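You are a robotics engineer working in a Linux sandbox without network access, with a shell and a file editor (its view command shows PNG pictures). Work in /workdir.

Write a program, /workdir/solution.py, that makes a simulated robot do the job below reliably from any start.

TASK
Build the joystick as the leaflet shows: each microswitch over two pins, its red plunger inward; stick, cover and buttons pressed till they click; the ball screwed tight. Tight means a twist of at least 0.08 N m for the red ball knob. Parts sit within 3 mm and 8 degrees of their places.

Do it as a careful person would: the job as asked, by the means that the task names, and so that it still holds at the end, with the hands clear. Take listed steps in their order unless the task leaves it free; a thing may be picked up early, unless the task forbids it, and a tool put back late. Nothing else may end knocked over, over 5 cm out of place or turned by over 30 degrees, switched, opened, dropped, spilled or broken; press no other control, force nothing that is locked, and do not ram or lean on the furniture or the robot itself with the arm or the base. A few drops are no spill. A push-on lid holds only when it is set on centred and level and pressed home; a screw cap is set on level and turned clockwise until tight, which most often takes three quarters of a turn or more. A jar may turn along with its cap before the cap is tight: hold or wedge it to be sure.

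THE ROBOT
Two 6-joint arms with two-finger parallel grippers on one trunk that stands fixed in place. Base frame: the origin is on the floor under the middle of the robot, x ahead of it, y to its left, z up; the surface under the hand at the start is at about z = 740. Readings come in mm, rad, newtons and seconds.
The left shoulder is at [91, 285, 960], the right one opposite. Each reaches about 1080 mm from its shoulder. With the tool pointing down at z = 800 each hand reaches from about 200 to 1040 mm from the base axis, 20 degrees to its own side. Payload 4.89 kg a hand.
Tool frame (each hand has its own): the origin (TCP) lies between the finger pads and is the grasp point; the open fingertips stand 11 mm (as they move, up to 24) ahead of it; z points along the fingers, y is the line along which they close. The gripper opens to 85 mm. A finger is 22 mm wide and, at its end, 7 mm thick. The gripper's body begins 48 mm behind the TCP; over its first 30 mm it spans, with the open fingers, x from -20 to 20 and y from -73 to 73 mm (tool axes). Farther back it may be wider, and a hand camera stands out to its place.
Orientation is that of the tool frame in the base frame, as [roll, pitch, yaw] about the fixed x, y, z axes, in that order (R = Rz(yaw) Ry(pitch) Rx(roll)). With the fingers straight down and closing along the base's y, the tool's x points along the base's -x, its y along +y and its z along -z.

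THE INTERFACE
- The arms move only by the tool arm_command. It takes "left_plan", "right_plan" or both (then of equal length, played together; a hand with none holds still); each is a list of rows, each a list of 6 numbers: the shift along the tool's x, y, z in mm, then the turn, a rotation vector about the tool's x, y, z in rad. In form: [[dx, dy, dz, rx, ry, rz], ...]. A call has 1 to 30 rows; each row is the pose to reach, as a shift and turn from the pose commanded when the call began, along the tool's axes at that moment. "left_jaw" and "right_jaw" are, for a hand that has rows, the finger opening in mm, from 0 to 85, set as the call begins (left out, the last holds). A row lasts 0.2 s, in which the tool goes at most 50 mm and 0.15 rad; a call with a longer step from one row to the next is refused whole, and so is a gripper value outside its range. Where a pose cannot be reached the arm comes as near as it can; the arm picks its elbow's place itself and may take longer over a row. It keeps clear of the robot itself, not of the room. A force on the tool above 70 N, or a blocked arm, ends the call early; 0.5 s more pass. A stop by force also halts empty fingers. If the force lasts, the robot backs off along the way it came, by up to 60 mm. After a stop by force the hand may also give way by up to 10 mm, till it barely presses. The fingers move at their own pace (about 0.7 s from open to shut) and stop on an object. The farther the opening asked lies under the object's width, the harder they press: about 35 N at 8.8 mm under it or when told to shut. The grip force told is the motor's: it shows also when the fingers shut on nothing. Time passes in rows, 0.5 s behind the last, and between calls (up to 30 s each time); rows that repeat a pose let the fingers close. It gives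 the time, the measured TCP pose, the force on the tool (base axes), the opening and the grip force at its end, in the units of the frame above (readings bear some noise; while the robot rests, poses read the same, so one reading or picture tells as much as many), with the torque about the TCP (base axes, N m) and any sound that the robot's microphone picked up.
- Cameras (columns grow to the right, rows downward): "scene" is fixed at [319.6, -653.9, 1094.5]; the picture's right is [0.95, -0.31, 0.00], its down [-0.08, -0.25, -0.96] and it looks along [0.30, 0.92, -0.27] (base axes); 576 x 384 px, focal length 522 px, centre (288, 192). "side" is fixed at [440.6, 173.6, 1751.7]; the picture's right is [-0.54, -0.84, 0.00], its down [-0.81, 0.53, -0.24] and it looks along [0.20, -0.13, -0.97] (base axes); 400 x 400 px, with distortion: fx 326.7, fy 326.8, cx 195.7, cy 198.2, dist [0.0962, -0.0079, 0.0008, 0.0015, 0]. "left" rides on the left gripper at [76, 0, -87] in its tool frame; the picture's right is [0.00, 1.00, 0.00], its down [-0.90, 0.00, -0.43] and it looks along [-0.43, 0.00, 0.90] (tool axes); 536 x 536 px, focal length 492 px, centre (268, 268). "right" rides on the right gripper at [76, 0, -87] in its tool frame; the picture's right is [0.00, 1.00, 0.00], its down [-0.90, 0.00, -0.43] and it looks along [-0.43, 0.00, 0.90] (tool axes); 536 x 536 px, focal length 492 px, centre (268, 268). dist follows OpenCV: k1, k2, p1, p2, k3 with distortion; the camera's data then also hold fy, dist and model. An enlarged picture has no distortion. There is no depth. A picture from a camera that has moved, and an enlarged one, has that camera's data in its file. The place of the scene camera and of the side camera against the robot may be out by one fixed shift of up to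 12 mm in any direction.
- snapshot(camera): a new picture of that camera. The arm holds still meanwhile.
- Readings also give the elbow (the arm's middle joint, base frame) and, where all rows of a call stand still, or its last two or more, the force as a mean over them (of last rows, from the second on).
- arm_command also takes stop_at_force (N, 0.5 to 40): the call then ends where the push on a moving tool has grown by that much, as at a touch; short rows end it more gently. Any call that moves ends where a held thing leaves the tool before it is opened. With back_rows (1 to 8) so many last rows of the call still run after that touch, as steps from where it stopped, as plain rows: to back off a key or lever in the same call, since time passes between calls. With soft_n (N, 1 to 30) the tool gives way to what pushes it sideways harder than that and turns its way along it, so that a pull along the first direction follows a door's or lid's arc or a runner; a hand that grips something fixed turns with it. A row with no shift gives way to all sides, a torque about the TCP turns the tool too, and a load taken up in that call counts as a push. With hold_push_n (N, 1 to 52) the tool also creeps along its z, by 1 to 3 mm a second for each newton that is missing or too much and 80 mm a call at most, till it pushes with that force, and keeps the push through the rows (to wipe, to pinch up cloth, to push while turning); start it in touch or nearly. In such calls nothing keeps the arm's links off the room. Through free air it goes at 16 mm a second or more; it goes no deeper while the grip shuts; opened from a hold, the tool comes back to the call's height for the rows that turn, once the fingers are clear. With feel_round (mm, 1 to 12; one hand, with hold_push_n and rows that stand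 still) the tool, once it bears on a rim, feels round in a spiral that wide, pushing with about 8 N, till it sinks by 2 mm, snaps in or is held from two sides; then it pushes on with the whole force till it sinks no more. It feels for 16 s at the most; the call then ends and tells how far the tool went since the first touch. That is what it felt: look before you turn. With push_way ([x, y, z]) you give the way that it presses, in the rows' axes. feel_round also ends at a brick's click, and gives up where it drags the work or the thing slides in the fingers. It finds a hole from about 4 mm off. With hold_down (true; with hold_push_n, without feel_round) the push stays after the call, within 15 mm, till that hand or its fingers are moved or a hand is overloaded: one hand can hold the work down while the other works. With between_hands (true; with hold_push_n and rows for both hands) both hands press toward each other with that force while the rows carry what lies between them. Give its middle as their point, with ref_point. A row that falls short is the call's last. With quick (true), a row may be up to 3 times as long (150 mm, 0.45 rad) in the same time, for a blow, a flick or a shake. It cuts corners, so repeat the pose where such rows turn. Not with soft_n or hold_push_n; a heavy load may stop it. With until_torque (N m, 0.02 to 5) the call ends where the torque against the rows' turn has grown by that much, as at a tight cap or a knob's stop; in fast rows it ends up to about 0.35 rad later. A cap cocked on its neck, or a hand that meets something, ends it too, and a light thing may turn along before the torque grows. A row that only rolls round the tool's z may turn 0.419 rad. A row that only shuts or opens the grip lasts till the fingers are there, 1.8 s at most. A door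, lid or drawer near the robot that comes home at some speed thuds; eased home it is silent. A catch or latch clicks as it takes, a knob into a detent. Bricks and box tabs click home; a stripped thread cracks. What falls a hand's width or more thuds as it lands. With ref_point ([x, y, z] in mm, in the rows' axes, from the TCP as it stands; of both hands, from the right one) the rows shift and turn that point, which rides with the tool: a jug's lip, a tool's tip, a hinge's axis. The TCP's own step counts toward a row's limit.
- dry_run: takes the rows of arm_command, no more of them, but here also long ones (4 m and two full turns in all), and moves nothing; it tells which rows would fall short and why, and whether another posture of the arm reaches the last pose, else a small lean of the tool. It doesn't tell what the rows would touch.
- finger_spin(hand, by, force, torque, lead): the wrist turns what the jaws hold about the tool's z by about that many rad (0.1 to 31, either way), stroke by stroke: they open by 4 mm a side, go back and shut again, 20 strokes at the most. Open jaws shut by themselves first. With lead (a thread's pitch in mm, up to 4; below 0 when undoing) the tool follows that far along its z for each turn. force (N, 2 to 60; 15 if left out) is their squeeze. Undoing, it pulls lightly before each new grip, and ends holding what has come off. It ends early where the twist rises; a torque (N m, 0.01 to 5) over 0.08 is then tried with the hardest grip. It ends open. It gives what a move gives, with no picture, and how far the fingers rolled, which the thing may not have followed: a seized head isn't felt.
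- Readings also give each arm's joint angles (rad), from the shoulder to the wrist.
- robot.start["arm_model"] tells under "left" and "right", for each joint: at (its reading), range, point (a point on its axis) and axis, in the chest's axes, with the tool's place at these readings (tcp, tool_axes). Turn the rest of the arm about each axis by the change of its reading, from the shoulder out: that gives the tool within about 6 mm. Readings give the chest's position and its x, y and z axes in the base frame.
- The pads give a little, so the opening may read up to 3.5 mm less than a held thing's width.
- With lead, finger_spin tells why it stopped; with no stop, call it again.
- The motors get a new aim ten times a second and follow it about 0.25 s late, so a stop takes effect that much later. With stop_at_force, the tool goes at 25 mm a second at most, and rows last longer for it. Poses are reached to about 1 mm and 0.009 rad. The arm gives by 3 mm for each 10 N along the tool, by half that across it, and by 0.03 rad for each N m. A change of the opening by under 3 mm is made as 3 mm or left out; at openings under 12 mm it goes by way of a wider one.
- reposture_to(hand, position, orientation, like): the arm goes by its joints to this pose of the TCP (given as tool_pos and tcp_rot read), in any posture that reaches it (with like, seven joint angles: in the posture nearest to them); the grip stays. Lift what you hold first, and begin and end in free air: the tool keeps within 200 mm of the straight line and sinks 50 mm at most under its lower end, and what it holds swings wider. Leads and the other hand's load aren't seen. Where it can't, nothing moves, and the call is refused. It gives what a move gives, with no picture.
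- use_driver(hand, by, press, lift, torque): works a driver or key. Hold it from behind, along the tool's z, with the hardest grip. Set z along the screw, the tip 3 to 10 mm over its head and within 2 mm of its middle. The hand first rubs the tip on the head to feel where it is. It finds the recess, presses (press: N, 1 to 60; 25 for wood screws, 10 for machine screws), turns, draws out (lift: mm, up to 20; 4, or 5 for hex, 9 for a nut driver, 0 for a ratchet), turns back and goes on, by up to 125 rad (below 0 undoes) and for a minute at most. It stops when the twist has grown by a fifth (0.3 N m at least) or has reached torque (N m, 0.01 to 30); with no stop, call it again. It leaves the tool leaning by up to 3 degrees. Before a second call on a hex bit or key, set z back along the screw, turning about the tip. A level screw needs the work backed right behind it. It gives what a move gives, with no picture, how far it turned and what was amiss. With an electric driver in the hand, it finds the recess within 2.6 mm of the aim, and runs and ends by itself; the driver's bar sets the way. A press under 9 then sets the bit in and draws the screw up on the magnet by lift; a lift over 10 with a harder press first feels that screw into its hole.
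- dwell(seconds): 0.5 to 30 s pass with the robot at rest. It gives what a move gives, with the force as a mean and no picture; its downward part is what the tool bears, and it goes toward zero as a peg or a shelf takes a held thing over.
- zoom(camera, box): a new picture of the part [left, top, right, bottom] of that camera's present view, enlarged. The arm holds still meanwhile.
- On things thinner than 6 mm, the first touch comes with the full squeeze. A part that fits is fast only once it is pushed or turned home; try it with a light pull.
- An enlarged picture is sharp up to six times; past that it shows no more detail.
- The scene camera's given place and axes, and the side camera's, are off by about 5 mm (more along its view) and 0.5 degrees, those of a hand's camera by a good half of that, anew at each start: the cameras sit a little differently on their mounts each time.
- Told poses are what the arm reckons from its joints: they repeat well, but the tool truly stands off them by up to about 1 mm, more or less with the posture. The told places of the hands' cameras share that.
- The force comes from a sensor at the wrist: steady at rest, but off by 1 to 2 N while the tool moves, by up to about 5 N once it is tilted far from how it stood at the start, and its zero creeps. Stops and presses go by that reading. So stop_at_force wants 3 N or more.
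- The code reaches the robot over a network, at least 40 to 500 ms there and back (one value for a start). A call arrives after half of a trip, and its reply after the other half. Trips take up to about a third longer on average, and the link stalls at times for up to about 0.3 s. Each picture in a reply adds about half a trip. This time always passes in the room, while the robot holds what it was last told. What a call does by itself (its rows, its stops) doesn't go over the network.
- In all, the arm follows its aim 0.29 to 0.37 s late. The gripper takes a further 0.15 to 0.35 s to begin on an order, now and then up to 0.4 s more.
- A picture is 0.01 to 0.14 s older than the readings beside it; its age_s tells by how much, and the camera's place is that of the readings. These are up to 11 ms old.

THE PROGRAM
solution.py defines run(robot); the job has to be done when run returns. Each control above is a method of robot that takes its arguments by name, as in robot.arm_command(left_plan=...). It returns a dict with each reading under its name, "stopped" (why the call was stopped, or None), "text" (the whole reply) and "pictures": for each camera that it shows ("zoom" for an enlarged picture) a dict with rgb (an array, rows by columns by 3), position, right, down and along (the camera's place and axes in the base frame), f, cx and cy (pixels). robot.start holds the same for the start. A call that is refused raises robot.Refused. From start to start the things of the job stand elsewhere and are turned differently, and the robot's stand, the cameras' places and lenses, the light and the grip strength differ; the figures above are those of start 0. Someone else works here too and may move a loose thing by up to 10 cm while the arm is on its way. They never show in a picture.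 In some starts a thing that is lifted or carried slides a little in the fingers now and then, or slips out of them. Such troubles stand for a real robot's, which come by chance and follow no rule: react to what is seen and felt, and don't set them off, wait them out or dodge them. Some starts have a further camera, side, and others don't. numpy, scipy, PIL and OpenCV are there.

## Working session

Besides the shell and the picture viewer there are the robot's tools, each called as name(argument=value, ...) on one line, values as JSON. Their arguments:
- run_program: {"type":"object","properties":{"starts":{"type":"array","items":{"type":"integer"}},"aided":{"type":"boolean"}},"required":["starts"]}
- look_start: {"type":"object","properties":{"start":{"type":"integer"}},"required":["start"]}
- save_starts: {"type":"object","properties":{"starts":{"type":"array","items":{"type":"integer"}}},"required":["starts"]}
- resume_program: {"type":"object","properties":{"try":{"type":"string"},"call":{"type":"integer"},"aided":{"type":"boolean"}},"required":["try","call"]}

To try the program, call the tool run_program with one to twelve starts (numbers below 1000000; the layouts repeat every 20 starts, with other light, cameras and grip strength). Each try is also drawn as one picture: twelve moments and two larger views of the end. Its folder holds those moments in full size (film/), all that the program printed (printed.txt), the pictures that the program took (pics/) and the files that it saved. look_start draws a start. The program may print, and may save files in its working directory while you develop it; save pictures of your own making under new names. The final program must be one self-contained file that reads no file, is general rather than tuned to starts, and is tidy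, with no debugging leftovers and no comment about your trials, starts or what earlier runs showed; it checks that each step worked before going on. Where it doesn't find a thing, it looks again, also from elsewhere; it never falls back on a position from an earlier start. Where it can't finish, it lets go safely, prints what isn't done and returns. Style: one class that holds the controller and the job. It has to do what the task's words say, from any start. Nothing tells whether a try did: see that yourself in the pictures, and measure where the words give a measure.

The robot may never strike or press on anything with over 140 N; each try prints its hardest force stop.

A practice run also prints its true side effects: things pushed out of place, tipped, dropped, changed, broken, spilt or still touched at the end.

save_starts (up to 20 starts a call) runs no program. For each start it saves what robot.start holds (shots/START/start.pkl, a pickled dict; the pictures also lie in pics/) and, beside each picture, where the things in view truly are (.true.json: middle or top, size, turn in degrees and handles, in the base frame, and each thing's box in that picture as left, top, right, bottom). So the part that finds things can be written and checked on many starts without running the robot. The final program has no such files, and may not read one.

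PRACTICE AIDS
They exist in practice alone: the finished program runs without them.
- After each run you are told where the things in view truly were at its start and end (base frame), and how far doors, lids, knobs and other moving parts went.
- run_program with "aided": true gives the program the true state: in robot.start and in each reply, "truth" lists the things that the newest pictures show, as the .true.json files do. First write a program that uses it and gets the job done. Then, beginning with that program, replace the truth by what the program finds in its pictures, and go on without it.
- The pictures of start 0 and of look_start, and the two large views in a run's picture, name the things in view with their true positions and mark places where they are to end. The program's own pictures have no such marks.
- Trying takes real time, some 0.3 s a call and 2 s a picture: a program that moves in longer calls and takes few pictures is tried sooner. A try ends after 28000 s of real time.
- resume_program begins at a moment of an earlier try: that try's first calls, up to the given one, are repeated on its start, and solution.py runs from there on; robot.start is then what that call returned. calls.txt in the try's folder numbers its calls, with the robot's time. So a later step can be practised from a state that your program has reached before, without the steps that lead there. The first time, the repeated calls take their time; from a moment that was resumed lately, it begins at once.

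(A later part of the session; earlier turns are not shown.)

```bash
cd /workdir; cat src/e_class.py
```

```text
class JoystickBuilder:
    """Drives both arms and builds the joystick. A step that goes wrong raises RuntimeError."""

    def __init__(self, robot):
        self.robot = robot
        self.reading = dict(robot.start)
        self.aim = {hand: self.tool(hand) for hand in SIDE}
        self.mount, self.wood = {}, {}
        for hand in SIDE:
            picture = robot.start["pictures"][hand]
            camera = np.eye(4)
            camera[:3] = np.array([picture[k] for k in ("right", "down", "along", "position")]).T
            self.mount[hand] = inverse(self.tool(hand)) @ from_steps(to_steps(camera))
        self.hand = "right"
        self.base = None
        self.loose = []
        self.built = []
        self.held = None
        self.ground = None
        self.clicked = False

    # ------------------------------------------------------------ moving

    def call(self, control, **arguments):
        reply = getattr(self.robot, control)(**arguments)
        self.reading.update(reply)
        self.clicked |= any(f"heard: {sound}" in reply["text"] for sound in ("snap", "click"))
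        return reply

    def tool(self, hand=None):
        hand = hand or self.hand
        return frame(*self.reading[hand + "_tool_pos"], *self.reading[hand + "_tcp_rot"][::-1])

    def gap(self):
        return self.reading[self.hand + "_finger_gap"]

    def force(self, hand=None):
        return np.array(self.reading[(hand or self.hand) + "_wrist_force"])

    def follow(self, paths, jaw=None, **options):
        """Leads each hand in paths through its poses. Returns whether they got to the end."""
        count = max(len(poses) for poses in paths.values())
        for first in range(0, count, 30):
            rows = range(first, min(count, first + 30))
            for hand, poses in paths.items():
                poses = [poses[min(row, len(poses) - 1)] for row in rows]
                options[hand + "_plan"] = [to_steps(inverse(self.aim[hand]) @ pose).tolist()
                                           for pose in poses]
                if jaw is not None:
                    options[hand + "_jaw"] = float(np.clip(jaw, 0, 85))
                self.aim[hand] = poses[-1]
            stopped = self.call("arm_command", **options)["stopped"]
            for hand in paths:
                error = np.linalg.norm((self.tool(hand) - self.aim[hand])[:3, 3])
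                if stopped or error > 2.5 + 0.6 * np.linalg.norm(self.force(hand)):
                    self.aim[hand] = self.tool(hand)
            if stopped:
                return False
        return True

    def move(self, goal, step=40.0, rest=0, **options):
        poses = path(self.hand, self.aim[self.hand], goal, step)
        return self.follow({self.hand: poses + [goal] * rest}, **options)

    def set_jaw(self, opening):
        self.follow({self.hand: [self.aim[self.hand]]}, jaw=opening)

    def rise(self, z=TRAVEL, **options):
        if self.aim[self.hand][2, 3] < z - 1:
            self.move(at_height(self.aim[self.hand], z), **options)

    def travel(self, goal, **options):
        """Moves through free air: up to the goal's height first, if that is higher."""
        self.rise(min(goal[2, 3], TRAVEL))
        if not self.move(goal, rest=2, **options):
            raise RuntimeError("the arm was stopped on its way")

    def use(self, hand):
        """Makes this the working hand, and parks the other one."""
        self.rise()
        self.hand = other = "left" if hand == "right" else "right"
        parked = frame(*(np.array(PARKED) * [1, SIDE[other], 1])) @ FINGERS_DOWN
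        if apart(self.aim[other], parked) > 20:
            self.travel(parked)
        self.hand = hand

    def line_up(self, goal, tolerance):
        """Moves level until the readings show the tool right over goal."""
        aim = self.aim[self.hand]
        offset = to_steps(inverse(aim) @ at_height(goal, aim[2, 3]))
        if np.linalg.norm(offset[:3]) > 1.5 or np.linalg.norm(offset[3:]) > 0.004:
            self.move(at_height(goal, aim[2, 3]), 20, rest=1)
        for _ in range(3):
            error = (goal - self.tool())[:3, 3] * [1, 1, 0]
            if np.linalg.norm(error) < tolerance:
                break
            self.move(frame(*error * 0.8) @ self.aim[self.hand], rest=1)

    def lower(self, z, step=2.0, force=6.0):
        """Goes straight down to the height z, or until it touches. Returns what is left."""
        start = self.aim[self.hand]
        if not self.move(at_height(start, z), step, stop_at_force=force):
            self.aim[self.hand] = at_height(start, self.tool()[2, 3])
        return self.tool()[2, 3] - z

    # ------------------------------------------------------------ looking

    def look(self, around=None, size=0.0):
        """A view from the working hand; enlarged to size mm round a point, if one is given."""
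        hand = self.hand
        if around is None:
            picture = self.call("snapshot", camera=hand)["pictures"][hand]
            self.wood.setdefault(hand, wood_colour(picture["rgb"]))
        else:
            whole = self.robot.start["pictures"][hand]
            point = carry(inverse(self.tool() @ self.mount[hand]), around)
            half = np.clip(whole["f"] * size / 2 / point[2], 45, PICTURE / 2)
            middle = np.clip(point[:2] / point[2] * whole["f"] + PICTURE / 2, half, PICTURE - half)
            box = [int(round(v)) for v in (*(middle - half), *(middle + half))]
            picture = self.call("zoom", camera=hand, box=box)["pictures"]["zoom"]
        return make_view(picture, self.tool(), self.mount[hand], self.gap(), self.wood[hand])

    def survey(self):
        """Finds the base and all loose things, from more places as long as some are missing."""
        missing = Counter({kind: KIT[kind].count for kind in KIT})
        missing.subtract(kind for kind, _ in self.built)
        counts = +missing + Counter(BYSTANDERS)
        wanted = +missing + Counter(["base"])
        self.rise()
        sightings = []
        for x, y, distance in SURVEY:
            paths = {}
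            for hand in SIDE:
                pose = frame(pitch=0.26) @ FINGERS_DOWN
                eye = carry(pose @ self.mount[hand], [0, 0, distance])
                pose = frame(*([x, SIDE[hand] * y, TABLE] - eye)) @ pose
                paths[hand] = path(hand, self.aim[hand], pose, 40) + [pose] * 2
            self.follow(paths, jaw=85)
            for self.hand in SIDE:
                sightings += spot_things(self.look(), counts, (x, SIDE[self.hand] * y), 0.6 * distance)
            things = best_things(sightings, counts, 0.5)
            if not wanted - Counter(thing.kind for thing in things):
                break
        else:
            things = best_things(sightings, counts, 0.35)
        bases = [thing.pose for thing in things if thing.kind == "base"]
        if not bases:
            raise RuntimeError("the base is not to be seen")
        self.base = bases[0]
        self.loose = [thing for thing in things if thing.kind != "base"]
        if self.ground is None:
            self.ground = cv2.convexHull(np.float32([thing.pose[:2, 3] for thing in things]))

    def assembly(self):
        return [(SHAPES[kind], self.base @ seat) for kind, seat in [("base", np.eye(4)), *self.built]]

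    def obstacles(self, but=None):
        parts = [(SHAPES[thing.kind], thing.pose) for thing in self.loose if thing is not but]
        return np.vstack([carry(pose, model.skin) for model, pose in parts + self.assembly()])

    def locate_base(self, view, spread=2.0, others=()):
        """Brings the place of the base up to date from a view. Returns whether it was seen."""
        motion, support = fit_edges(view, self.assembly(), self.base,
                                    [spread, spread, 0.4, 0, 0, spread / 70], others)
        if support > 0.5:
            self.base = motion @ self.base
        return support > 0.5

    def calibrate(self, hand):
        """Finds how the camera sits on the hand, from views of the base at three headings."""
        self.use(hand)
        tools, seen = [], []
        for turn in (-1.5, 0.0, 1.5):
            yaw = mid_yaw(hand, self.base) + turn
            self.travel(frame(*self.base[:2, 3], TABLE + 150, yaw) @ frame(15) @ FINGERS_DOWN)
            view = self.look(carry(self.base, [0, 0, DECK]), 200)
            motion, _ = fit_edges(view, self.assembly(), self.base, [4, 4, 4, 0, 0, 0.02])
            pose = motion @ self.base
            motion, support = fit_edges(view, [(SHAPES["base"], pose)], pose,
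                                        [1, 1, 2, 0.01, 0.01, 0.01])
            if support < 0.6:
                raise RuntimeError("the base is not where it was")
            tools.append(view.tool)
            seen.append(inverse(view.camera) @ motion @ pose)

        def solution(steps):
            base = self.base @ frame(steps[6], steps[7], 0, steps[8])
            return self.mount[hand] @ from_steps(steps[:6]), at_height(base, TABLE)

        def errors(steps):
            mount, base = solution(steps)
            misfits = [to_steps(inverse(base) @ tool @ mount @ pose) for tool, pose in zip(tools, seen)]
            return np.r_[(np.array(misfits) / [.25, .25, .35, .003, .003, .0015]).ravel(),
                         steps[:6] / [3, 3, 7, .005, .005, .005]]

        fit = least_squares(errors, np.zeros(9))
        if np.abs(fit.fun).max() > 4:
            raise RuntimeError("the views of the base do not agree")
        self.mount[hand], self.base = solution(fit.x)

    # ------------------------------------------------------------ picking up, putting down

    def free_seats(self, kind):
        taken = [seat for built, seat in self.built if built == kind]
        return [seat for seat in KIT[kind].seats if all(apart(seat, used) > 5 for used in taken)]

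    def choose_seat(self, hand, kind, grip):
        """The free seat that suits the wrist best for a part held this way: (cost, seat)."""
        options = []
        for free in self.free_seats(kind):
            for seat in like_seats(kind, free):
                options.append((wrist_cost(hand, self.base @ seat @ grip), seat))
        return min(options, key=lambda option: option[0])

    def plan_pick(self, thing):
        """The hand and grip for a loose part that leave most room and need least turning."""
        spec, points = KIT[thing.kind], self.obstacles(but=thing)
        points = points[np.linalg.norm(points[:, :2] - thing.pose[:2, 3], axis=1) < 130]
        plans = []
        for grip in spec.grips:
            tool = thing.pose @ grip
            room = clearance(hand_boxes(spec.width + 12), tool, points)
            for hand in SIDE:
                cost = (2 * max(0, 12 - room) + 200 * (room < 2.5) + wrist_cost(hand, tool)
                        + 0.3 * heading(tool) ** 2 + self.choose_seat(hand, thing.kind, grip)[0]
                        + max(0, stretch(hand, tool) - 780) / 10 + 2 * (hand != self.hand)
                        + max(0, -SIDE[hand] * tool[1, 3]) / 20)
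                plans.append(SimpleNamespace(thing=thing, hand=hand, grip=grip, room=room, cost=cost))
        return min(plans, key=lambda plan: plan.cost)

    def pick(self, plan):
        """Finds the part again from above and from close by, and takes it."""
        thing, grip, kind = plan.thing, plan.grip, plan.thing.kind
        spec, model = KIT[kind], SHAPES[kind]
        self.use(plan.hand)
        self.travel(at_height(thing.pose @ grip, TRAVEL), jaw=max(50, spec.width + 12))
        seen = best_things(spot_things(self.look(), [kind], thing.pose[:2, 3], 12), {kind: 1}, 0.4)
        if not seen:
            raise RuntimeError(f"the {kind} is not where it was")
        thing.pose = min(like_seats(kind, at_height(seen[0].pose, TABLE)),
                         key=lambda same: abs(heading(inverse(thing.pose) @ same)))

        above = raised(thing.pose @ grip, model.height - spec.tip + 8)
        self.move(at_height(above, TRAVEL), jaw=spec.width + 12)
        self.move(above, 25, rest=2)
        view = self.look(carry(thing.pose, [0, 0, model.height / 2]), 2.2 * model.radius + 30)
        pose, support = fit_standing(view, kind, thing.pose, 0.8, 0.02)
        if support < 0.6:
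            raise RuntimeError(f"the {kind} is not where it was")
        thing.pose = at_height(pose, TABLE)
        goal = thing.pose @ grip
        self.line_up(goal, 0.7)
        if self.lower(goal[2, 3], 3.0) > 2:
            raise RuntimeError(f"the fingers met something at the {kind}")
        self.set_jaw(spec.width - 10)
        if abs(self.gap() - spec.width) > 1.5:
            self.set_jaw(spec.width + 12)
            raise RuntimeError(f"the fingers missed the {kind}")
        self.loose = [other for other in self.loose if other is not thing]
        in_hand = inverse(self.tool()) @ thing.pose
        in_hand[1, 3] = inverse(grip)[1, 3]
        self.held = SimpleNamespace(kind=kind, pose=in_hand)

    def check_hold(self):
        kind = self.held.kind
        if self.gap() < KIT[kind].width - 2.5:
            self.held = None
            raise RuntimeError(f"the {kind} slipped out")

    def carry_to(self, goal):
        """Carries the held part over goal, no higher than hand and load need to clear all."""
        model, spec = SHAPES[self.held.kind], KIT[self.held.kind]
        points = self.obstacles()
        way = np.linspace(self.tool()[:2, 3], goal[:2, 3], 40)
        distance = np.linalg.norm(points[:, None, :2] - way, axis=2).min(1)
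        allowed = np.select([distance < max(model.radius, 35) + 15, distance < 90, distance < 125],
                            [0, spec.tip + 40, spec.tip + 85], 500)
        height = max(TABLE, (points[:, 2] - allowed).max()) + 10 + self.held.pose[2, 3]
        self.rise(height, step=20)
        self.check_hold()
        arrived = self.move(at_height(goal, self.aim[self.hand][2, 3]), rest=2)
        self.check_hold()
        if not arrived:
            raise RuntimeError("the arm was stopped on its way")

    def measure_hold(self, view):
        """Brings the held part's place in the hand up to date. Returns whether it was seen."""
        model, pose = SHAPES[self.held.kind], view.tool @ self.held.pose
        pads = view.tool @ frame(z=fingertip(view.gap) - 4)
        twist = 0.03 if model.period else 0
        fits = []
        for spread in ([1, 0.4, 1, 0.006, 0.02, twist], [3, 0.4, 3, 0.006, 0.12, 2 * twist]):
            fits.append(fit_edges(view, [(model, pose)], pads, spread, held=True))
            if fits[-1][1] > 0.8:
                break
        motion, support = max(fits, key=lambda fit: fit[1])
        if support > 0.55:
            self.held.pose = inverse(view.tool) @ motion @ pose
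        return support > 0.55

    def let_go(self):
        """Opens the fingers a little and draws them off the part."""
        kind, self.held = self.held.kind, None
        self.set_jaw(KIT[kind].width + (3 if kind == "switch" else 8))
        self.move(raised(self.aim[self.hand], SHAPES[kind].height - KIT[kind].tip + 10), 6)

    def free_place(self, radius):
        """A place among the kit, near the hand, with room all round a part of this radius."""
        places = patch(700, 900, 15, 600, 0)
        inside = [cv2.pointPolygonTest(self.ground, place.tolist(), False) > 0 for place in places]
        places = places[inside]
        room = KDTree(self.obstacles()[:, :2]).query(places)[0] - radius
        room[[covers(SimpleNamespace(kind="base", pose=self.base), SimpleNamespace(pose=frame(*p)))
              for p in places]] = -100
        way = np.linalg.norm(places - self.tool()[:2, 3], axis=1)
        return places[np.argmax(np.minimum(room, 80) - 0.1 * way)]

    def put_down(self):
        """Stands the held part on a free place of the table."""
        kind = self.held.kind
        pose = frame(*self.free_place(SHAPES[kind].radius), TABLE,
                     heading(self.tool() @ self.held.pose))
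        self.carry_to(pose @ inverse(self.held.pose))
        self.measure_hold(self.look())
        goal = pose @ inverse(self.held.pose)
        self.line_up(goal, 2.0)
        self.lower(goal[2, 3] + 4, 4.0)
        self.lower(goal[2, 3] - 2, 1.0, 3.0)
        self.let_go()
        self.loose.append(SimpleNamespace(kind=kind, pose=pose, quality=1.0))

    def fetch(self, kind):
        """Takes a loose part of this kind, after moving aside a part that is in its way."""
        for _ in range(3):
            plans = [self.plan_pick(thing) for thing in self.loose if thing.kind == kind]
            if not plans:
                raise RuntimeError(f"no {kind} is to be seen")
            plan = min(plans, key=lambda plan: plan.cost)
            if plan.room >= 2.5:
                return self.pick(plan)
            hand = hand_boxes(KIT[kind].width + 12), plan.thing.pose @ plan.grip
            blocker = min((thing for thing in self.loose if thing is not plan.thing),
                          key=lambda t: clearance(*hand, carry(t.pose, SHAPES[t.kind].skin)))
            if blocker.kind not in KIT or self.plan_pick(blocker).room < 2.5:
                break
            self.pick(self.plan_pick(blocker))
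            self.put_down()
        raise RuntimeError(f"there is no room to grip the {kind}")

    # ------------------------------------------------------------ building in

    def hover(self, seat):
        """Carries the held part over its seat, and measures both it and the base there."""
        kind, model = self.held.kind, SHAPES[self.held.kind]
        goal = self.base @ seat @ inverse(self.held.pose)
        if kind == "cover":
            goal = goal @ frame(-65)
        self.carry_to(goal)
        close = view = self.look()
        if kind not in ("cover", "plate"):
            middle = carry(view.tool @ self.held.pose, [0, 0, model.height / 2])
            close = self.look(middle, 2 * model.radius + 0.5 * model.height + 20)
        if not self.measure_hold(close):
            raise RuntimeError(f"the {kind} does not sit well in the fingers")
        if not self.locate_base(view, others=[(model, view.tool @ self.held.pose)]):
            raise RuntimeError("the base is not where it was")

    def insert(self, seat):
        """Lowers the held part onto its seat. Returns how far above the seat it stopped."""
        goal = self.base @ seat @ inverse(self.held.pose)
        self.line_up(goal, 1.0)
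        self.lower(goal[2, 3] + KIT[self.held.kind].lead_in + 2, 4.0)
        self.line_up(goal, 0.45)
        self.check_hold()
        return self.lower(goal[2, 3] - 1, 1.5) - 1

    def press_home(self):
        """Pushes the held part down, harder each time, until it clicks."""
        for force in (20, 27, 34):
            if not self.clicked:
                self.follow({self.hand: [self.aim[self.hand]] * 10}, hold_push_n=force)
                self.aim[self.hand] = raised(self.tool(), -0.45 * self.force()[2])
        self.move(at_height(self.aim[self.hand], self.tool()[2, 3]), 3)
        return self.clicked

    def screw_tight(self):
        """Spins the ball down its thread, then tightens it and measures the twist."""
        hand = self.hand
        for _ in range(6):
            self.call("finger_spin", hand=hand, by=25.0, force=25, torque=0.06, lead=1.0)
            self.aim[hand] = self.tool()
            if not self.reading["stopped"]:
                continue
            self.set_jaw(0)
            start, rest = self.aim[hand], self.reading[hand + "_ft_torque"][2]
            self.follow({hand: [start @ frame(yaw=0.02 * row) for row in range(1, 31)]},
                        until_torque=TIGHT)
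            twist = self.reading[hand + "_ft_torque"][2] - rest
            if twist > 0.6 * TIGHT:
                return
        raise RuntimeError("the ball does not come tight")

    def check_seated(self, kind, seat):
        """Looks whether a part that was let go sits in its place."""
        model = SHAPES[kind]
        self.rise(TRAVEL + 25 * (kind == "ball"), rest=2, jaw=60)
        view = self.look()
        self.built.append((kind, seat))
        seen = self.locate_base(view)
        self.built.pop()
        pose = self.base @ seat
        spread = [0.7, 0.7, 1.0, 0.01, 0.01, 0.02 if model.period else 0]
        motion, support = fit_edges(view, [(model, pose)], pose, spread, self.assembly())
        if not seen or support < 0.5 or np.linalg.norm((motion @ pose - pose)[:3, 3]) > 2.5:
            raise RuntimeError(f"the {kind} does not sit in its place")
        self.built.append((kind, seat))

    def build_in(self, kind):
        spec = KIT[kind]
        self.fetch(kind)
        _, seat = self.choose_seat(self.hand, kind, inverse(self.held.pose))
        self.clicked = False
        for _ in range(4):
            self.hover(seat)
            short = self.insert(seat)
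            if spec.clicks:
                home = -3 < short < spec.lead_in and self.press_home()
            else:
                home = short < (spec.lead_in - 3 if kind == "ball" else 1.5)
            if home:
                break
        else:
            raise RuntimeError(f"the {kind} does not go in")
        if kind == "ball":
            self.screw_tight()
        self.let_go()
        self.check_seated(kind, seat)

    # ------------------------------------------------------------ the job

    def attempt(self, step, *arguments, tries=4):
        """Does a step; after a mishap it frees the hand, surveys anew and tries again."""
        for number in range(tries):
            try:
                if self.held:
                    self.put_down()
                if number or self.base is None:
                    self.survey()
                return step(*arguments)
            except (RuntimeError, self.robot.Refused) as mishap:
                print(mishap)
        raise RuntimeError("too many mishaps")

    def build(self):
        try:
            for hand in SIDE:
                self.attempt(self.calibrate, hand)
            for kind, spec in KIT.items():
                for _ in spec.seats:
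                    self.attempt(self.build_in, kind)
        except RuntimeError:
            print("Not done:", ", ".join(kind for kind in KIT if self.free_seats(kind)))
        self.rise(TRAVEL + 80)


def run(robot):
    JoystickBuilder(robot).build()
```

```bash
cd /workdir; cat dev/tail.py dev/build.sh dev/lg.sh dev/ed.py; cat dev/rv.py; ls runs | tail -20; nproc
```

```text
# ======== DEV
import time as _time, pickle as _pickle, traceback as _tb
_LOG = open("log.txt", "w"); _N = [0]; _T0 = _time.time(); _REC = []
np.set_printoptions(suppress=True, precision=2, linewidth=200)
def log(*a):
    print(*a, file=_LOG); _LOG.flush()
def _short(P):
    s = to_steps(P); return f"[{s[0]:.2f} {s[1]:.2f} {s[2]:.2f} | {s[3]:.3f} {s[4]:.3f} {s[5]:.3f}]"
def _name(m): return next(k for k, v in SHAPES.items() if v is m)
_fit = fit_edges
_QUIET = [False]
def fit_edges(view, parts, pivot, spread, others=(), held=False):
    M, s = _fit(view, parts, pivot, spread, others, held)
    if not _QUIET[0]:
        log("   fit", view.n, _name(parts[0][0]), len(parts), "held" if held else "", _short(inverse(pivot) @ M @ pivot), f"sup {s:.2f}")
        _REC.append(dict(n=view.n, tool=view.tool, camera=view.camera, f=view.f, centre=view.centre, gap=view.gap, wood=view.wood,
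                         parts=[(_name(m), p) for m, p in parts], pivot=pivot, spread=spread, others=[(_name(m), p) for m, p in others], held=held, M=M, sup=s))
    return M, s
_ls = least_squares
def least_squares(*a, **k):
    r = _ls(*a, **k); log("   calib", np.round(r.x, 4).tolist(), "max", np.abs(r.fun).max().round(2)); return r
class Dev(JoystickBuilder):
    pics = 0
    def call(self, control, **a):
        _N[0] += 1
        if _N[0] > 900 or self.reading["time_s"] > 1800 or _time.time() - _T0 > 2400: raise SystemExit("budget")
        r = super().call(control, **a)
        if control in ("snapshot", "zoom"):
            p = next(iter(r["pictures"].values())); cv2.imwrite(f"v{_N[0]:03d}.png", p["rgb"][..., ::-1])
            for t in r.get("truth") or []:
                if (t.get("tilt") or 0) > 3 and "leaflet" not in t["name"]: log("   TILT", t["name"], t["centre"], t["yaw"], t["tilt"], t["size"])
            return r
        h = self.hand; R = self.reading
        opts = {k: v for k, v in a.items() if not k.endswith("_plan")}
        extra = [l for l in r["text"].split("\n") if not l.startswith(("left", "right", "chest", "time")) and l != R["stopped"]]
        e = (self.tool(h) - self.aim[h])[:3, 3]
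        log(_N[0], f"t{R['time_s']:.0f}", h[0], control[:3], len(a.get(h + "_plan", [])), opts or "", "pos", R[h + "_tool_pos"], f"y{np.degrees(heading(self.tool(h))):.0f}", "err", e.round(1).tolist(),
            "F", R[h + "_wrist_force"], "Tz", R[h + "_ft_torque"][2], "gap", R[h + "_finger_gap"], (R["stopped"] or "").replace("the force on the tool changed by as much as was asked; the commanded pose now lies on the row's line, as far along as the tool got", "TOUCH"), extra or "")
        return r
    def look(self, *a, **k):
        v = super().look(*a, **k); v.n = _N[0]; return v
    def survey(self, *a, **k):
        _QUIET[0] = True
        try: super().survey(*a, **k)
        finally: _QUIET[0] = False
        log("SURVEY base", self.base[:2, 3], round(np.degrees(heading(self.base))), [(t.kind, t.pose[:2, 3].round().tolist(), round(float(t.quality), 2)) for t in self.loose])
def _wrap(name):
    f = getattr(JoystickBuilder, name)
    def g(self, *a, **k):
        log("--", name, [x for x in a if isinstance(x, (str, int, float))], f"wall {_time.time() - _T0:.0f}")
        r = f(self, *a, **k)
        if isinstance(r, (bool, float, np.floating, np.bool_)): log("   ->", name, round(float(r), 2))
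        return r
    setattr(Dev, name, g)
_print = print
def print(*a, **k):
    if k: return _print(*a, **k)
    log("!!", *a); _print(_N[0], *a)
for _n in ("fetch", "insert", "put_down", "screw_tight", "calibrate", "check_seated"):
    if hasattr(JoystickBuilder, _n): _wrap(_n)
def run(robot):
    b = Dev(robot)
    try: b.build()
    except BaseException:
        log(_tb.format_exc()); print(_tb.format_exc()[-400:])
    _pickle.dump(_REC, open("fits.pkl", "wb"))
    print("built", len(b.built), "calls", _N[0], "t", b.reading["time_s"], "wall", round(_time.time() - _T0))
#!/bin/bash
# build.sh [devtail]: concatenates the sources into solution.py
cd /workdir; cat src/?_*.py > solution.py; cp solution.py dev/sol.py
if [ -n "$1" ]; then cat dev/$1 >> solution.py; fi
python3 -m py_compile solution.py
#!/bin/bash
# lg.sh run start from-pattern [n]
sed -e "s/{'stop_at_force': /{sf /; s/'//g; s/_jaw: /J/g; s/, / /g; s/ pos / /" /workdir/runs/$1_start$2/log.txt | awk "/$3/{f=1} f" | head -${4:-60} | cut -c1-${5:-230}
def sub(p,*pairs):
    p='/workdir/'+p; s=open(p).read()
    for a,b in zip(pairs[::2],pairs[1::2]):
        assert s.count(a)==1,(a,s.count(a)); s=s.replace(a,b)
    open(p,'w').write(s)
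"""rv.py run start n... : overlays of the recorded fits"""
from off import *
import sys
def recs(run,start): return pickle.load(open(f'/workdir/runs/{run}_start{start}/fits.pkl','rb'))
def rview(run,start,r):
    rgb=cv2.imread(f"/workdir/runs/{run}_start{start}/v{r['n']:03d}.png")[...,::-1].copy()
    return make_view(dict(rgb=rgb,f=r['f'],cx=r['centre'][0]+.5,cy=r['centre'][1]+.5),r['tool'],inverse(r['tool'])@r['camera'],r['gap'],r['wood'])
def P(l): return [(SHAPES[k],p) for k,p in l]
if __name__=='__main__':
    ims=[]; run,start=sys.argv[1:3]; R=recs(run,start)
    for a in sys.argv[3:]:
        if ':' in a: run,start=a.split(':'); R=recs(run,start); continue
        im=None
        for r in R:
            if r['n']==int(a):
                v=rview(run,start,r); im=draw(v,[(m,r['M']@p) for m,p in P(r['parts'])],r['held'],P(r['others']),im,(255,255,0) if r['held'] else (0,255,0))
        if im is None: im=cv2.imread(f"/workdir/runs/{run}_start{start}/v{int(a):03d}.png")
        cv2.putText(im,f'{start}:{a}',(4,16),0,.6,(0,255,255),1); ims.append(im)
    sheet(ims,'/tmp/m.png',min(3,len(ims)),1 if len(ims)<=6 else .8)
002_start10
003_start10
004_start10
005_start10
005_start11
005_start4
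006_start0
006_start10
006_start5
007_start10
007_start5
008_start10
009_start10
009_start2
009_start3
009_start5
010_start10
010_start5
011_start10
2
```

```bash
cd /workdir; sed -i 's/_N\[0\] > 900 or self.reading\["time_s"\] > 1800 or _time.time() - _T0 > 2400/_N[0] > 900 or self.reading["time_s"] > 2200 or _time.time() - _T0 > 3600/' dev/tail.py; dev/build.sh tail.py; grep -n "budget" solution.py
```

```text
1162:        if _N[0] > 900 or self.reading["time_s"] > 2200 or _time.time() - _T0 > 3600: raise SystemExit("budget")
```

run_program(starts=[1,17,19,26,27,28], aided=true)

```text
start 1: the program ran to its end; ended at 814 s after 389 calls; force stops 0; side effects: none; picture: runs/012_start1/film.png
truly, at the start (base frame, mm): joystick base middle [543.0, -42.0, 761.0], turned -86.0 degrees; microswitch middle [628.0, -345.0, 745.0], turned -137.0 degrees; microswitch middle [512.0, -261.0, 745.0], turned 162.0 degrees; microswitch middle [416.0, -145.0, 745.0], turned -162.0 degrees; microswitch middle [362.0, -197.0, 745.0], turned 31.0 degrees; yellow gate plate middle [678.0, -236.0, 744.0], turned 78.0 degrees; white dust washer middle [656.0, 19.0, 746.0], turned 90.0 degrees; steel stick middle [493.0, -217.0, 778.0], turned 19.0 degrees; joystick cover middle [437.0, 140.0, 764.0], turned 93.0 degrees; red fire button middle [572.0, 163.0, 755.0], turned -68.0 degrees; red fire button middle [648.0, 131.0, 755.0], turned -163.0 degrees; red ball knob middle [388.0, -77.0, 758.0], turned -26.0 degrees; pink stick holder middle [563.0, -164.0, 747.0], turned -90.0 degrees; black memory pack middle [525.0, -395.0, 753.0], turned -4.0 degrees; joystick leaflet middle [855.0, -40.0, 873.0], turned -96.0 degrees; white mailer left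 inner wall middle [495.0, -491.0, 741.0], turned to 0.0 degrees (shut 90.0, open 0.0)
truly, at the end (base frame, mm): joystick base middle [542.0, -40.0, 761.0], turned -85.0 degrees; microswitch middle [561.0, -48.0, 766.0], turned 95.0 degrees; microswitch middle [549.0, -20.0, 766.0], turned -176.0 degrees; microswitch middle [533.0, -61.0, 766.0], turned 3.0 degrees; yellow gate plate middle [540.0, -40.0, 775.0], turned 94.0 degrees; white dust washer middle [541.0, -40.0, 806.0], turned 81.0 degrees; steel stick middle [540.0, -40.0, 791.0], turned 1.0 degrees; joystick cover middle [540.0, -40.0, 776.0], turned -85.0 degrees; red fire button middle [582.0, -85.0, 785.0], turned -94.0 degrees; red fire button middle [574.0, 11.0, 785.0], turned -174.0 degrees; red ball knob middle [540.0, -40.0, 837.0], turned -39.0 degrees; pink stick holder middle [563.0, -164.0, 747.0], turned -90.0 degrees; brass thumb nut middle [500.0, 563.0, 746.0], turned 90.0 degrees; brass thumb nut middle [562.0, 563.0, 746.0], turned 90.0 degrees; holding bar middle [590.0, 627.0, 758.0], turned -90.0 degrees; pink bar rest middle [590.0, 627.0, 747.0], turned -90.0 degrees
truly, parts that move: white mailer left inner wall turns from 90 (shut) to 0 (open) degrees: 0 at the start, 0 to 0 on the way, 0 at the end; white mailer front wall turns from 90 (shut) to 0 (open) degrees: 0 at the start, 0 to 0 on the way, 0 at the end
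62 the switch does not go in
192 the switch does not go in
389 built 11 calls 389 t 814.0 wall 709

start 17: the program ran to its end; ended at 613 s after 272 calls; force stops 0; side effects: none; picture: runs/012_start17/film.png
truly, at the start (base frame, mm): joystick base middle [632.0, -69.0, 761.0], turned -100.0 degrees; microswitch middle [586.0, -275.0, 745.0], turned -174.0 degrees; microswitch middle [462.0, -4.0, 745.0], turned 117.0 degrees; microswitch middle [471.0, -71.0, 745.0], turned 110.0 degrees; microswitch middle [740.0, -165.0, 745.0], turned 89.0 degrees; yellow gate plate middle [769.0, -34.0, 744.0], turned -104.0 degrees; white dust washer middle [700.0, -348.0, 746.0], turned -51.0 degrees; steel stick middle [584.0, -335.0, 778.0], turned -100.0 degrees; joystick cover middle [584.0, 163.0, 764.0], turned 176.0 degrees; red fire button middle [780.0, 84.0, 755.0], turned 50.0 degrees; red fire button middle [729.0, 70.0, 755.0], turned -10.0 degrees; red ball knob middle [497.0, -212.0, 758.0], turned 88.0 degrees; pink stick holder middle [663.0, -214.0, 747.0], turned -90.0 degrees; black memory pack middle [625.0, -445.0, 753.0], turned -4.0 degrees; white mailer left inner wall middle [595.0, -541.0, 741.0], turned to 0.0 degrees (shut 90.0, open 0.0)
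truly, at the end (base frame, mm): joystick base middle [632.0, -70.0, 761.0], turned -100.0 degrees; microswitch middle [648.0, -82.0, 766.0], turned 80.0 degrees; microswitch middle [642.0, -52.0, 766.0], turned 168.0 degrees; microswitch middle [612.0, -57.0, 766.0], turned -100.0 degrees; microswitch middle [617.0, -87.0, 766.0], turned -9.0 degrees; yellow gate plate middle [630.0, -69.0, 775.0], turned -100.0 degrees; white dust washer middle [630.0, -69.0, 806.0], turned -32.0 degrees; steel stick middle [630.0, -69.0, 791.0], turned -104.0 degrees; joystick cover middle [630.0, -69.0, 776.0], turned -100.0 degrees; red fire button middle [659.0, -123.0, 785.0], turned 25.0 degrees; red fire button middle [676.0, -29.0, 785.0], turned -20.0 degrees; red ball knob middle [630.0, -69.0, 837.0], turned 103.0 degrees; pink stick holder middle [663.0, -214.0, 747.0], turned -90.0 degrees; brass thumb nut middle [600.0, 513.0, 746.0], turned 90.0 degrees; brass thumb nut middle [662.0, 513.0, 746.0], turned 90.0 degrees; joystick leaflet middle [962.0, -41.0, 873.0], turned -100.0 degrees
truly, parts that move: white mailer left inner wall turns from 90 (shut) to 0 (open) degrees: 0 at the start, 0 to 0 on the way, 0 at the end; white mailer left front ear turns from 90 (shut) to 0 (open) degrees: -0 at the start, -0 to -0 on the way, -0 at the end; white mailer left wall top turns from 90 (shut) to 0 (open) degrees: 0 at the start, 0 to 0 on the way, 0 at the end
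272 built 11 calls 272 t 613.1 wall 551

start 19: the program ran to its end; ended at 580 s after 255 calls; force stops 0; side effects: none; picture: runs/012_start19/film.png
truly, at the start (base frame, mm): joystick base middle [700.0, -29.0, 761.0], turned 146.0 degrees; microswitch middle [496.0, -170.0, 745.0], turned 97.0 degrees; microswitch middle [546.0, -94.0, 745.0], turned -7.0 degrees; microswitch middle [581.0, 24.0, 745.0], turned 91.0 degrees; microswitch middle [658.0, -321.0, 745.0], turned 28.0 degrees; yellow gate plate middle [837.0, -287.0, 744.0], turned 129.0 degrees; white dust washer middle [514.0, 20.0, 746.0], turned -133.0 degrees; steel stick middle [463.0, -86.0, 778.0], turned 3.0 degrees; joystick cover middle [649.0, 186.0, 764.0], turned -3.0 degrees; red fire button middle [787.0, 127.0, 755.0], turned 125.0 degrees; red fire button middle [772.0, 230.0, 755.0], turned -39.0 degrees; red ball knob middle [560.0, -156.0, 758.0], turned -116.0 degrees; pink stick holder middle [663.0, -164.0, 747.0], turned -90.0 degrees; black memory pack middle [625.0, -395.0, 753.0], turned -4.0 degrees; brass thumb nut middle [600.0, 563.0, 746.0], turned 90.0 degrees; brass thumb nut middle [662.0, 563.0, 746.0], turned 90.0 degrees
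truly, at the end (base frame, mm): joystick base middle [700.0, -29.0, 761.0], turned 146.0 degrees; microswitch middle [690.0, -8.0, 766.0], turned -124.0 degrees; microswitch middle [683.0, -38.0, 766.0], turned -35.0 degrees; microswitch middle [720.0, -17.0, 766.0], turned 146.0 degrees; microswitch middle [712.0, -46.0, 766.0], turned 55.0 degrees; yellow gate plate middle [701.0, -28.0, 775.0], turned 146.0 degrees; white dust washer middle [702.0, -28.0, 806.0], turned -133.0 degrees; steel stick middle [701.0, -28.0, 791.0], turned -38.0 degrees; joystick cover middle [701.0, -27.0, 776.0], turned 146.0 degrees; red fire button middle [640.0, -32.0, 785.0], turned 106.0 degrees; red fire button middle [720.0, -86.0, 785.0], turned -73.0 degrees; red ball knob middle [702.0, -28.0, 837.0], turned -109.0 degrees; pink stick holder middle [663.0, -164.0, 747.0], turned -90.0 degrees; joystick leaflet middle [956.0, 12.0, 873.0], turned -82.0 degrees; brass thumb nut middle [600.0, 563.0, 746.0], turned 90.0 degrees; brass thumb nut middle [662.0, 563.0, 746.0], turned 90.0 degrees
truly, parts that move: white mailer left inner wall turns from 90 (shut) to 0 (open) degrees: 0 at the start, 0 to 0 on the way, 0 at the end
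255 built 11 calls 255 t 579.5 wall 535

start 26: the program ran to its end; ended at 713 s after 266 calls; force stops 0; side effects: none; picture: runs/012_start26/film.png
truly, at the start (base frame, mm): joystick base middle [640.0, -7.0, 761.0], turned 89.0 degrees; microswitch middle [505.0, -143.0, 745.0], turned 95.0 degrees; microswitch middle [565.0, -311.0, 745.0], turned -39.0 degrees; microswitch middle [475.0, -57.0, 745.0], turned 54.0 degrees; microswitch middle [500.0, 29.0, 745.0], turned 24.0 degrees; yellow gate plate middle [746.0, 1.0, 744.0], turned -91.0 degrees; white dust washer middle [721.0, -256.0, 746.0], turned -77.0 degrees; steel stick middle [591.0, -228.0, 778.0], turned -4.0 degrees; joystick cover middle [578.0, 175.0, 764.0], turned 174.0 degrees; red fire button middle [801.0, 136.0, 755.0], turned -30.0 degrees; red fire button middle [876.0, 154.0, 755.0], turned 52.0 degrees; red ball knob middle [518.0, -256.0, 758.0], turned 177.0 degrees; black memory pack middle [625.0, -395.0, 753.0], turned -4.0 degrees; white mailer left inner wall middle [595.0, -491.0, 741.0], turned to 0.0 degrees (shut 90.0, open 0.0); white mailer left wall top middle [595.0, -520.0, 741.0], turned to 0.0 degrees (shut 90.0, open 0.0); white mailer left back ear middle [677.0, -555.0, 741.0], turned to 0.0 degrees (shut 90.0, open 0.0)
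truly, at the end (base frame, mm): joystick base middle [640.0, -7.0, 761.0], turned 89.0 degrees; microswitch middle [652.0, 13.0, 766.0], turned 179.0 degrees; microswitch middle [633.0, -27.0, 766.0], turned -2.0 degrees; microswitch middle [662.0, -17.0, 766.0], turned 90.0 degrees; microswitch middle [623.0, 3.0, 766.0], turned -91.0 degrees; yellow gate plate middle [642.0, -7.0, 775.0], turned -91.0 degrees; white dust washer middle [643.0, -7.0, 806.0], turned -48.0 degrees; steel stick middle [642.0, -7.0, 791.0], turned -5.0 degrees; joystick cover middle [642.0, -7.0, 776.0], turned 89.0 degrees; red fire button middle [604.0, -55.0, 785.0], turned -46.0 degrees; red fire button middle [605.0, 41.0, 785.0], turned 36.0 degrees; red ball knob middle [642.0, -7.0, 837.0], turned -156.0 degrees; pink stick holder middle [663.0, -164.0, 747.0], turned -90.0 degrees; brass thumb nut middle [600.0, 563.0, 746.0], turned 90.0 degrees; joystick leaflet middle [912.0, -150.0, 873.0], turned -84.0 degrees; brass thumb nut middle [662.0, 563.0, 746.0], turned 90.0 degrees
truly, parts that move: white mailer left inner wall turns from 90 (shut) to 0 (open) degrees: 0 at the start, 0 to 0 on the way, 0 at the end; white mailer left wall top turns from 90 (shut) to 0 (open) degrees: 0 at the start, 0 to 0 on the way, 0 at the end; white mailer left back ear turns from 90 (shut) to 0 (open) degrees: 0 at the start, 0 to 0 on the way, 0 at the end; white mailer left front ear turns from 90 (shut) to 0 (open) degrees: -0 at the start, -0 to -0 on the way, -0 at the end; white mailer left outer wall turns from 90 (shut) to 0 (open) degrees: -0 at the start, -0 to -0 on the way, -0 at the end
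40 the switch is not where it was
126 there is no room to grip the plate
129 there is no room to grip the plate
266 built 11 calls 266 t 712.8 wall 639

start 27: the program ran to its end; ended at 529 s after 298 calls; force stops 0; side effects: none; picture: runs/012_start27/film.png
truly, at the start (base frame, mm): joystick base middle [610.0, 110.0, 761.0], turned -90.0 degrees; microswitch middle [504.0, 120.0, 745.0], turned -110.0 degrees; microswitch middle [559.0, -169.0, 745.0], turned -32.0 degrees; microswitch middle [483.0, 231.0, 745.0], turned -102.0 degrees; microswitch middle [728.0, -27.0, 745.0], turned 55.0 degrees; yellow gate plate middle [764.0, 104.0, 744.0], turned -84.0 degrees; white dust washer middle [543.0, -109.0, 746.0], turned 91.0 degrees; steel stick middle [783.0, -112.0, 778.0], turned -150.0 degrees; joystick cover middle [657.0, 405.0, 764.0], turned 141.0 degrees; red fire button middle [569.0, 251.0, 755.0], turned 150.0 degrees; red fire button middle [811.0, 334.0, 755.0], turned 180.0 degrees; red ball knob middle [698.0, -103.0, 758.0], turned -135.0 degrees; black memory pack middle [625.0, -245.0, 753.0], turned -4.0 degrees; pink stick holder middle [663.0, -14.0, 747.0], turned -90.0 degrees; white mailer left inner wall middle [595.0, -341.0, 741.0], turned to 0.0 degrees (shut 90.0, open 0.0); white mailer left wall top middle [595.0, -370.0, 741.0], turned to 0.0 degrees (shut 90.0, open 0.0)
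truly, at the end (base frame, mm): joystick base middle [610.0, 111.0, 761.0], turned -90.0 degrees; microswitch middle [588.0, 121.0, 766.0], turned -90.0 degrees; microswitch middle [599.0, 92.0, 766.0], turned 0.0 degrees; microswitch middle [618.0, 131.0, 766.0], turned -178.0 degrees; microswitch middle [628.0, 102.0, 766.0], turned 91.0 degrees; yellow gate plate middle [608.0, 111.0, 775.0], turned -90.0 degrees; white dust washer middle [543.0, -109.0, 746.0], turned 91.0 degrees; steel stick middle [609.0, 111.0, 791.0], turned -89.0 degrees; joystick cover middle [608.0, 111.0, 776.0], turned -90.0 degrees; red fire button middle [569.0, 251.0, 755.0], turned 150.0 degrees; red fire button middle [593.0, 376.0, 755.0], turned 113.0 degrees; red ball knob middle [698.0, -103.0, 758.0], turned -135.0 degrees; white mailer left back ear middle [677.0, -405.0, 741.0], turned to 0.0 degrees (shut 90.0, open 0.0); black memory pack middle [625.0, -245.0, 753.0], turned -4.0 degrees; white mailer left lid wing middle [761.0, -418.0, 741.0], turned to 0.0 degrees (shut 90.0, open 0.0); white mailer left inner wall middle [595.0, -341.0, 741.0], turned to 0.0 degrees (shut 90.0, open 0.0)
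truly, parts that move: white mailer left inner wall turns from 90 (shut) to 0 (open) degrees: 0 at the start, 0 to 0 on the way, 0 at the end; white mailer left wall top turns from 90 (shut) to 0 (open) degrees: 0 at the start, 0 to 0 on the way, 0 at the end; white mailer front wall turns from 90 (shut) to 0 (open) degrees: 0 at the start, 0 to 0 on the way, 0 at the end; white mailer left front ear turns from 90 (shut) to 0 (open) degrees: -0 at the start, -0 to -0 on the way, -0 at the end; white mailer left outer wall turns from 90 (shut) to 0 (open) degrees: -0 at the start, -0 to -0 on the way, -0 at the end; white mailer left back ear turns from 90 (shut) to 0 (open) degrees: 0 at the start, 0 to 0 on the way, 0 at the end; white mailer left lid wing turns from 90 (shut) to 0 (open) degrees: 0 at the start, 0 to 0 on the way, 0 at the end
105 the switch does not go in
214 the cover slipped out
252 the button slipped out
268 the base is not to be seen
283 the base is not to be seen
298 the base is not to be seen
298 Not done: button, washer, ball
298 built 7 calls 298 t 527.2 wall 486

start 28: the program ran to its end; ended at 378 s after 235 calls; force stops 0; side effects: none; picture: runs/012_start28/film.png
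truly, at the start (base frame, mm): joystick base middle [615.0, 70.0, 761.0], turned -86.0 degrees; microswitch middle [488.0, -128.0, 745.0], turned 65.0 degrees; microswitch middle [422.0, -123.0, 745.0], turned 80.0 degrees; microswitch middle [443.0, -55.0, 745.0], turned 82.0 degrees; microswitch middle [747.0, -72.0, 745.0], turned -27.0 degrees; yellow gate plate middle [692.0, 220.0, 744.0], turned -149.0 degrees; white dust washer middle [592.0, -154.0, 746.0], turned 74.0 degrees; steel stick middle [740.0, -25.0, 778.0], turned -68.0 degrees; joystick cover middle [501.0, 273.0, 764.0], turned 158.0 degrees; red fire button middle [491.0, 151.0, 755.0], turned 106.0 degrees; red fire button middle [682.0, 355.0, 755.0], turned 22.0 degrees; red ball knob middle [729.0, 55.0, 758.0], turned 13.0 degrees; black memory pack middle [575.0, -295.0, 753.0], turned -4.0 degrees; pink stick holder middle [613.0, -64.0, 747.0], turned -90.0 degrees; joystick leaflet middle [897.0, -55.0, 873.0], turned -85.0 degrees; white mailer left inner wall middle [545.0, -391.0, 741.0], turned to 0.0 degrees (shut 90.0, open 0.0)
truly, at the end (base frame, mm): joystick base middle [615.0, 69.0, 761.0], turned -86.0 degrees; microswitch middle [634.0, 61.0, 766.0], turned 95.0 degrees; microswitch middle [593.0, 77.0, 766.0], turned -88.0 degrees; microswitch middle [622.0, 90.0, 766.0], turned -176.0 degrees; microswitch middle [605.0, 49.0, 766.0], turned 4.0 degrees; yellow gate plate middle [613.0, 70.0, 775.0], turned 93.0 degrees; white dust washer middle [592.0, -154.0, 746.0], turned 74.0 degrees; steel stick middle [614.0, 69.0, 791.0], turned -87.0 degrees; joystick cover middle [613.0, 69.0, 776.0], turned -86.0 degrees; red fire button middle [730.0, 115.0, 753.0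], turned 69.0 degrees; red fire button middle [654.0, 24.0, 785.0], turned -5.0 degrees; red ball knob middle [729.0, 55.0, 758.0], turned 13.0 degrees; black memory pack middle [575.0, -295.0, 753.0], turned -4.0 degrees; white mailer left lid wing middle [711.0, -469.0, 741.0], turned to 0.0 degrees (shut 90.0, open 0.0); white mailer left back ear middle [627.0, -455.0, 741.0], turned to 0.0 degrees (shut 90.0, open 0.0); white mailer left inner wall middle [545.0, -391.0, 741.0], turned to 0.0 degrees (shut 90.0, open 0.0)
truly, parts that move: white mailer left inner wall turns from 90 (shut) to 0 (open) degrees: 0 at the start, 0 to 0 on the way, 0 at the end; white mailer left front ear turns from 90 (shut) to 0 (open) degrees: -0 at the start, -0 to -0 on the way, -0 at the end; white mailer front wall turns from 90 (shut) to 0 (open) degrees: 0 at the start, 0 to 0 on the way, 0 at the end; white mailer left outer wall turns from 90 (shut) to 0 (open) degrees: -0 at the start, -0 to -0 on the way, -0 at the end; white mailer left wall top turns from 90 (shut) to 0 (open) degrees: 0 at the start, 0 to 0 on the way, 0 at the end; white mailer left lid wing turns from 90 (shut) to 0 (open) degrees: 0 at the start, 0 to 0 on the way, 0 at the end; white mailer left back ear turns from 90 (shut) to 0 (open) degrees: 0 at the start, 0 to 0 on the way, 0 at the end
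189 the button slipped out
205 the base is not to be seen
220 the base is not to be seen
235 the base is not to be seen
235 Not done: button, washer, ball
235 built 8 calls 235 t 377.2 wall 356
```

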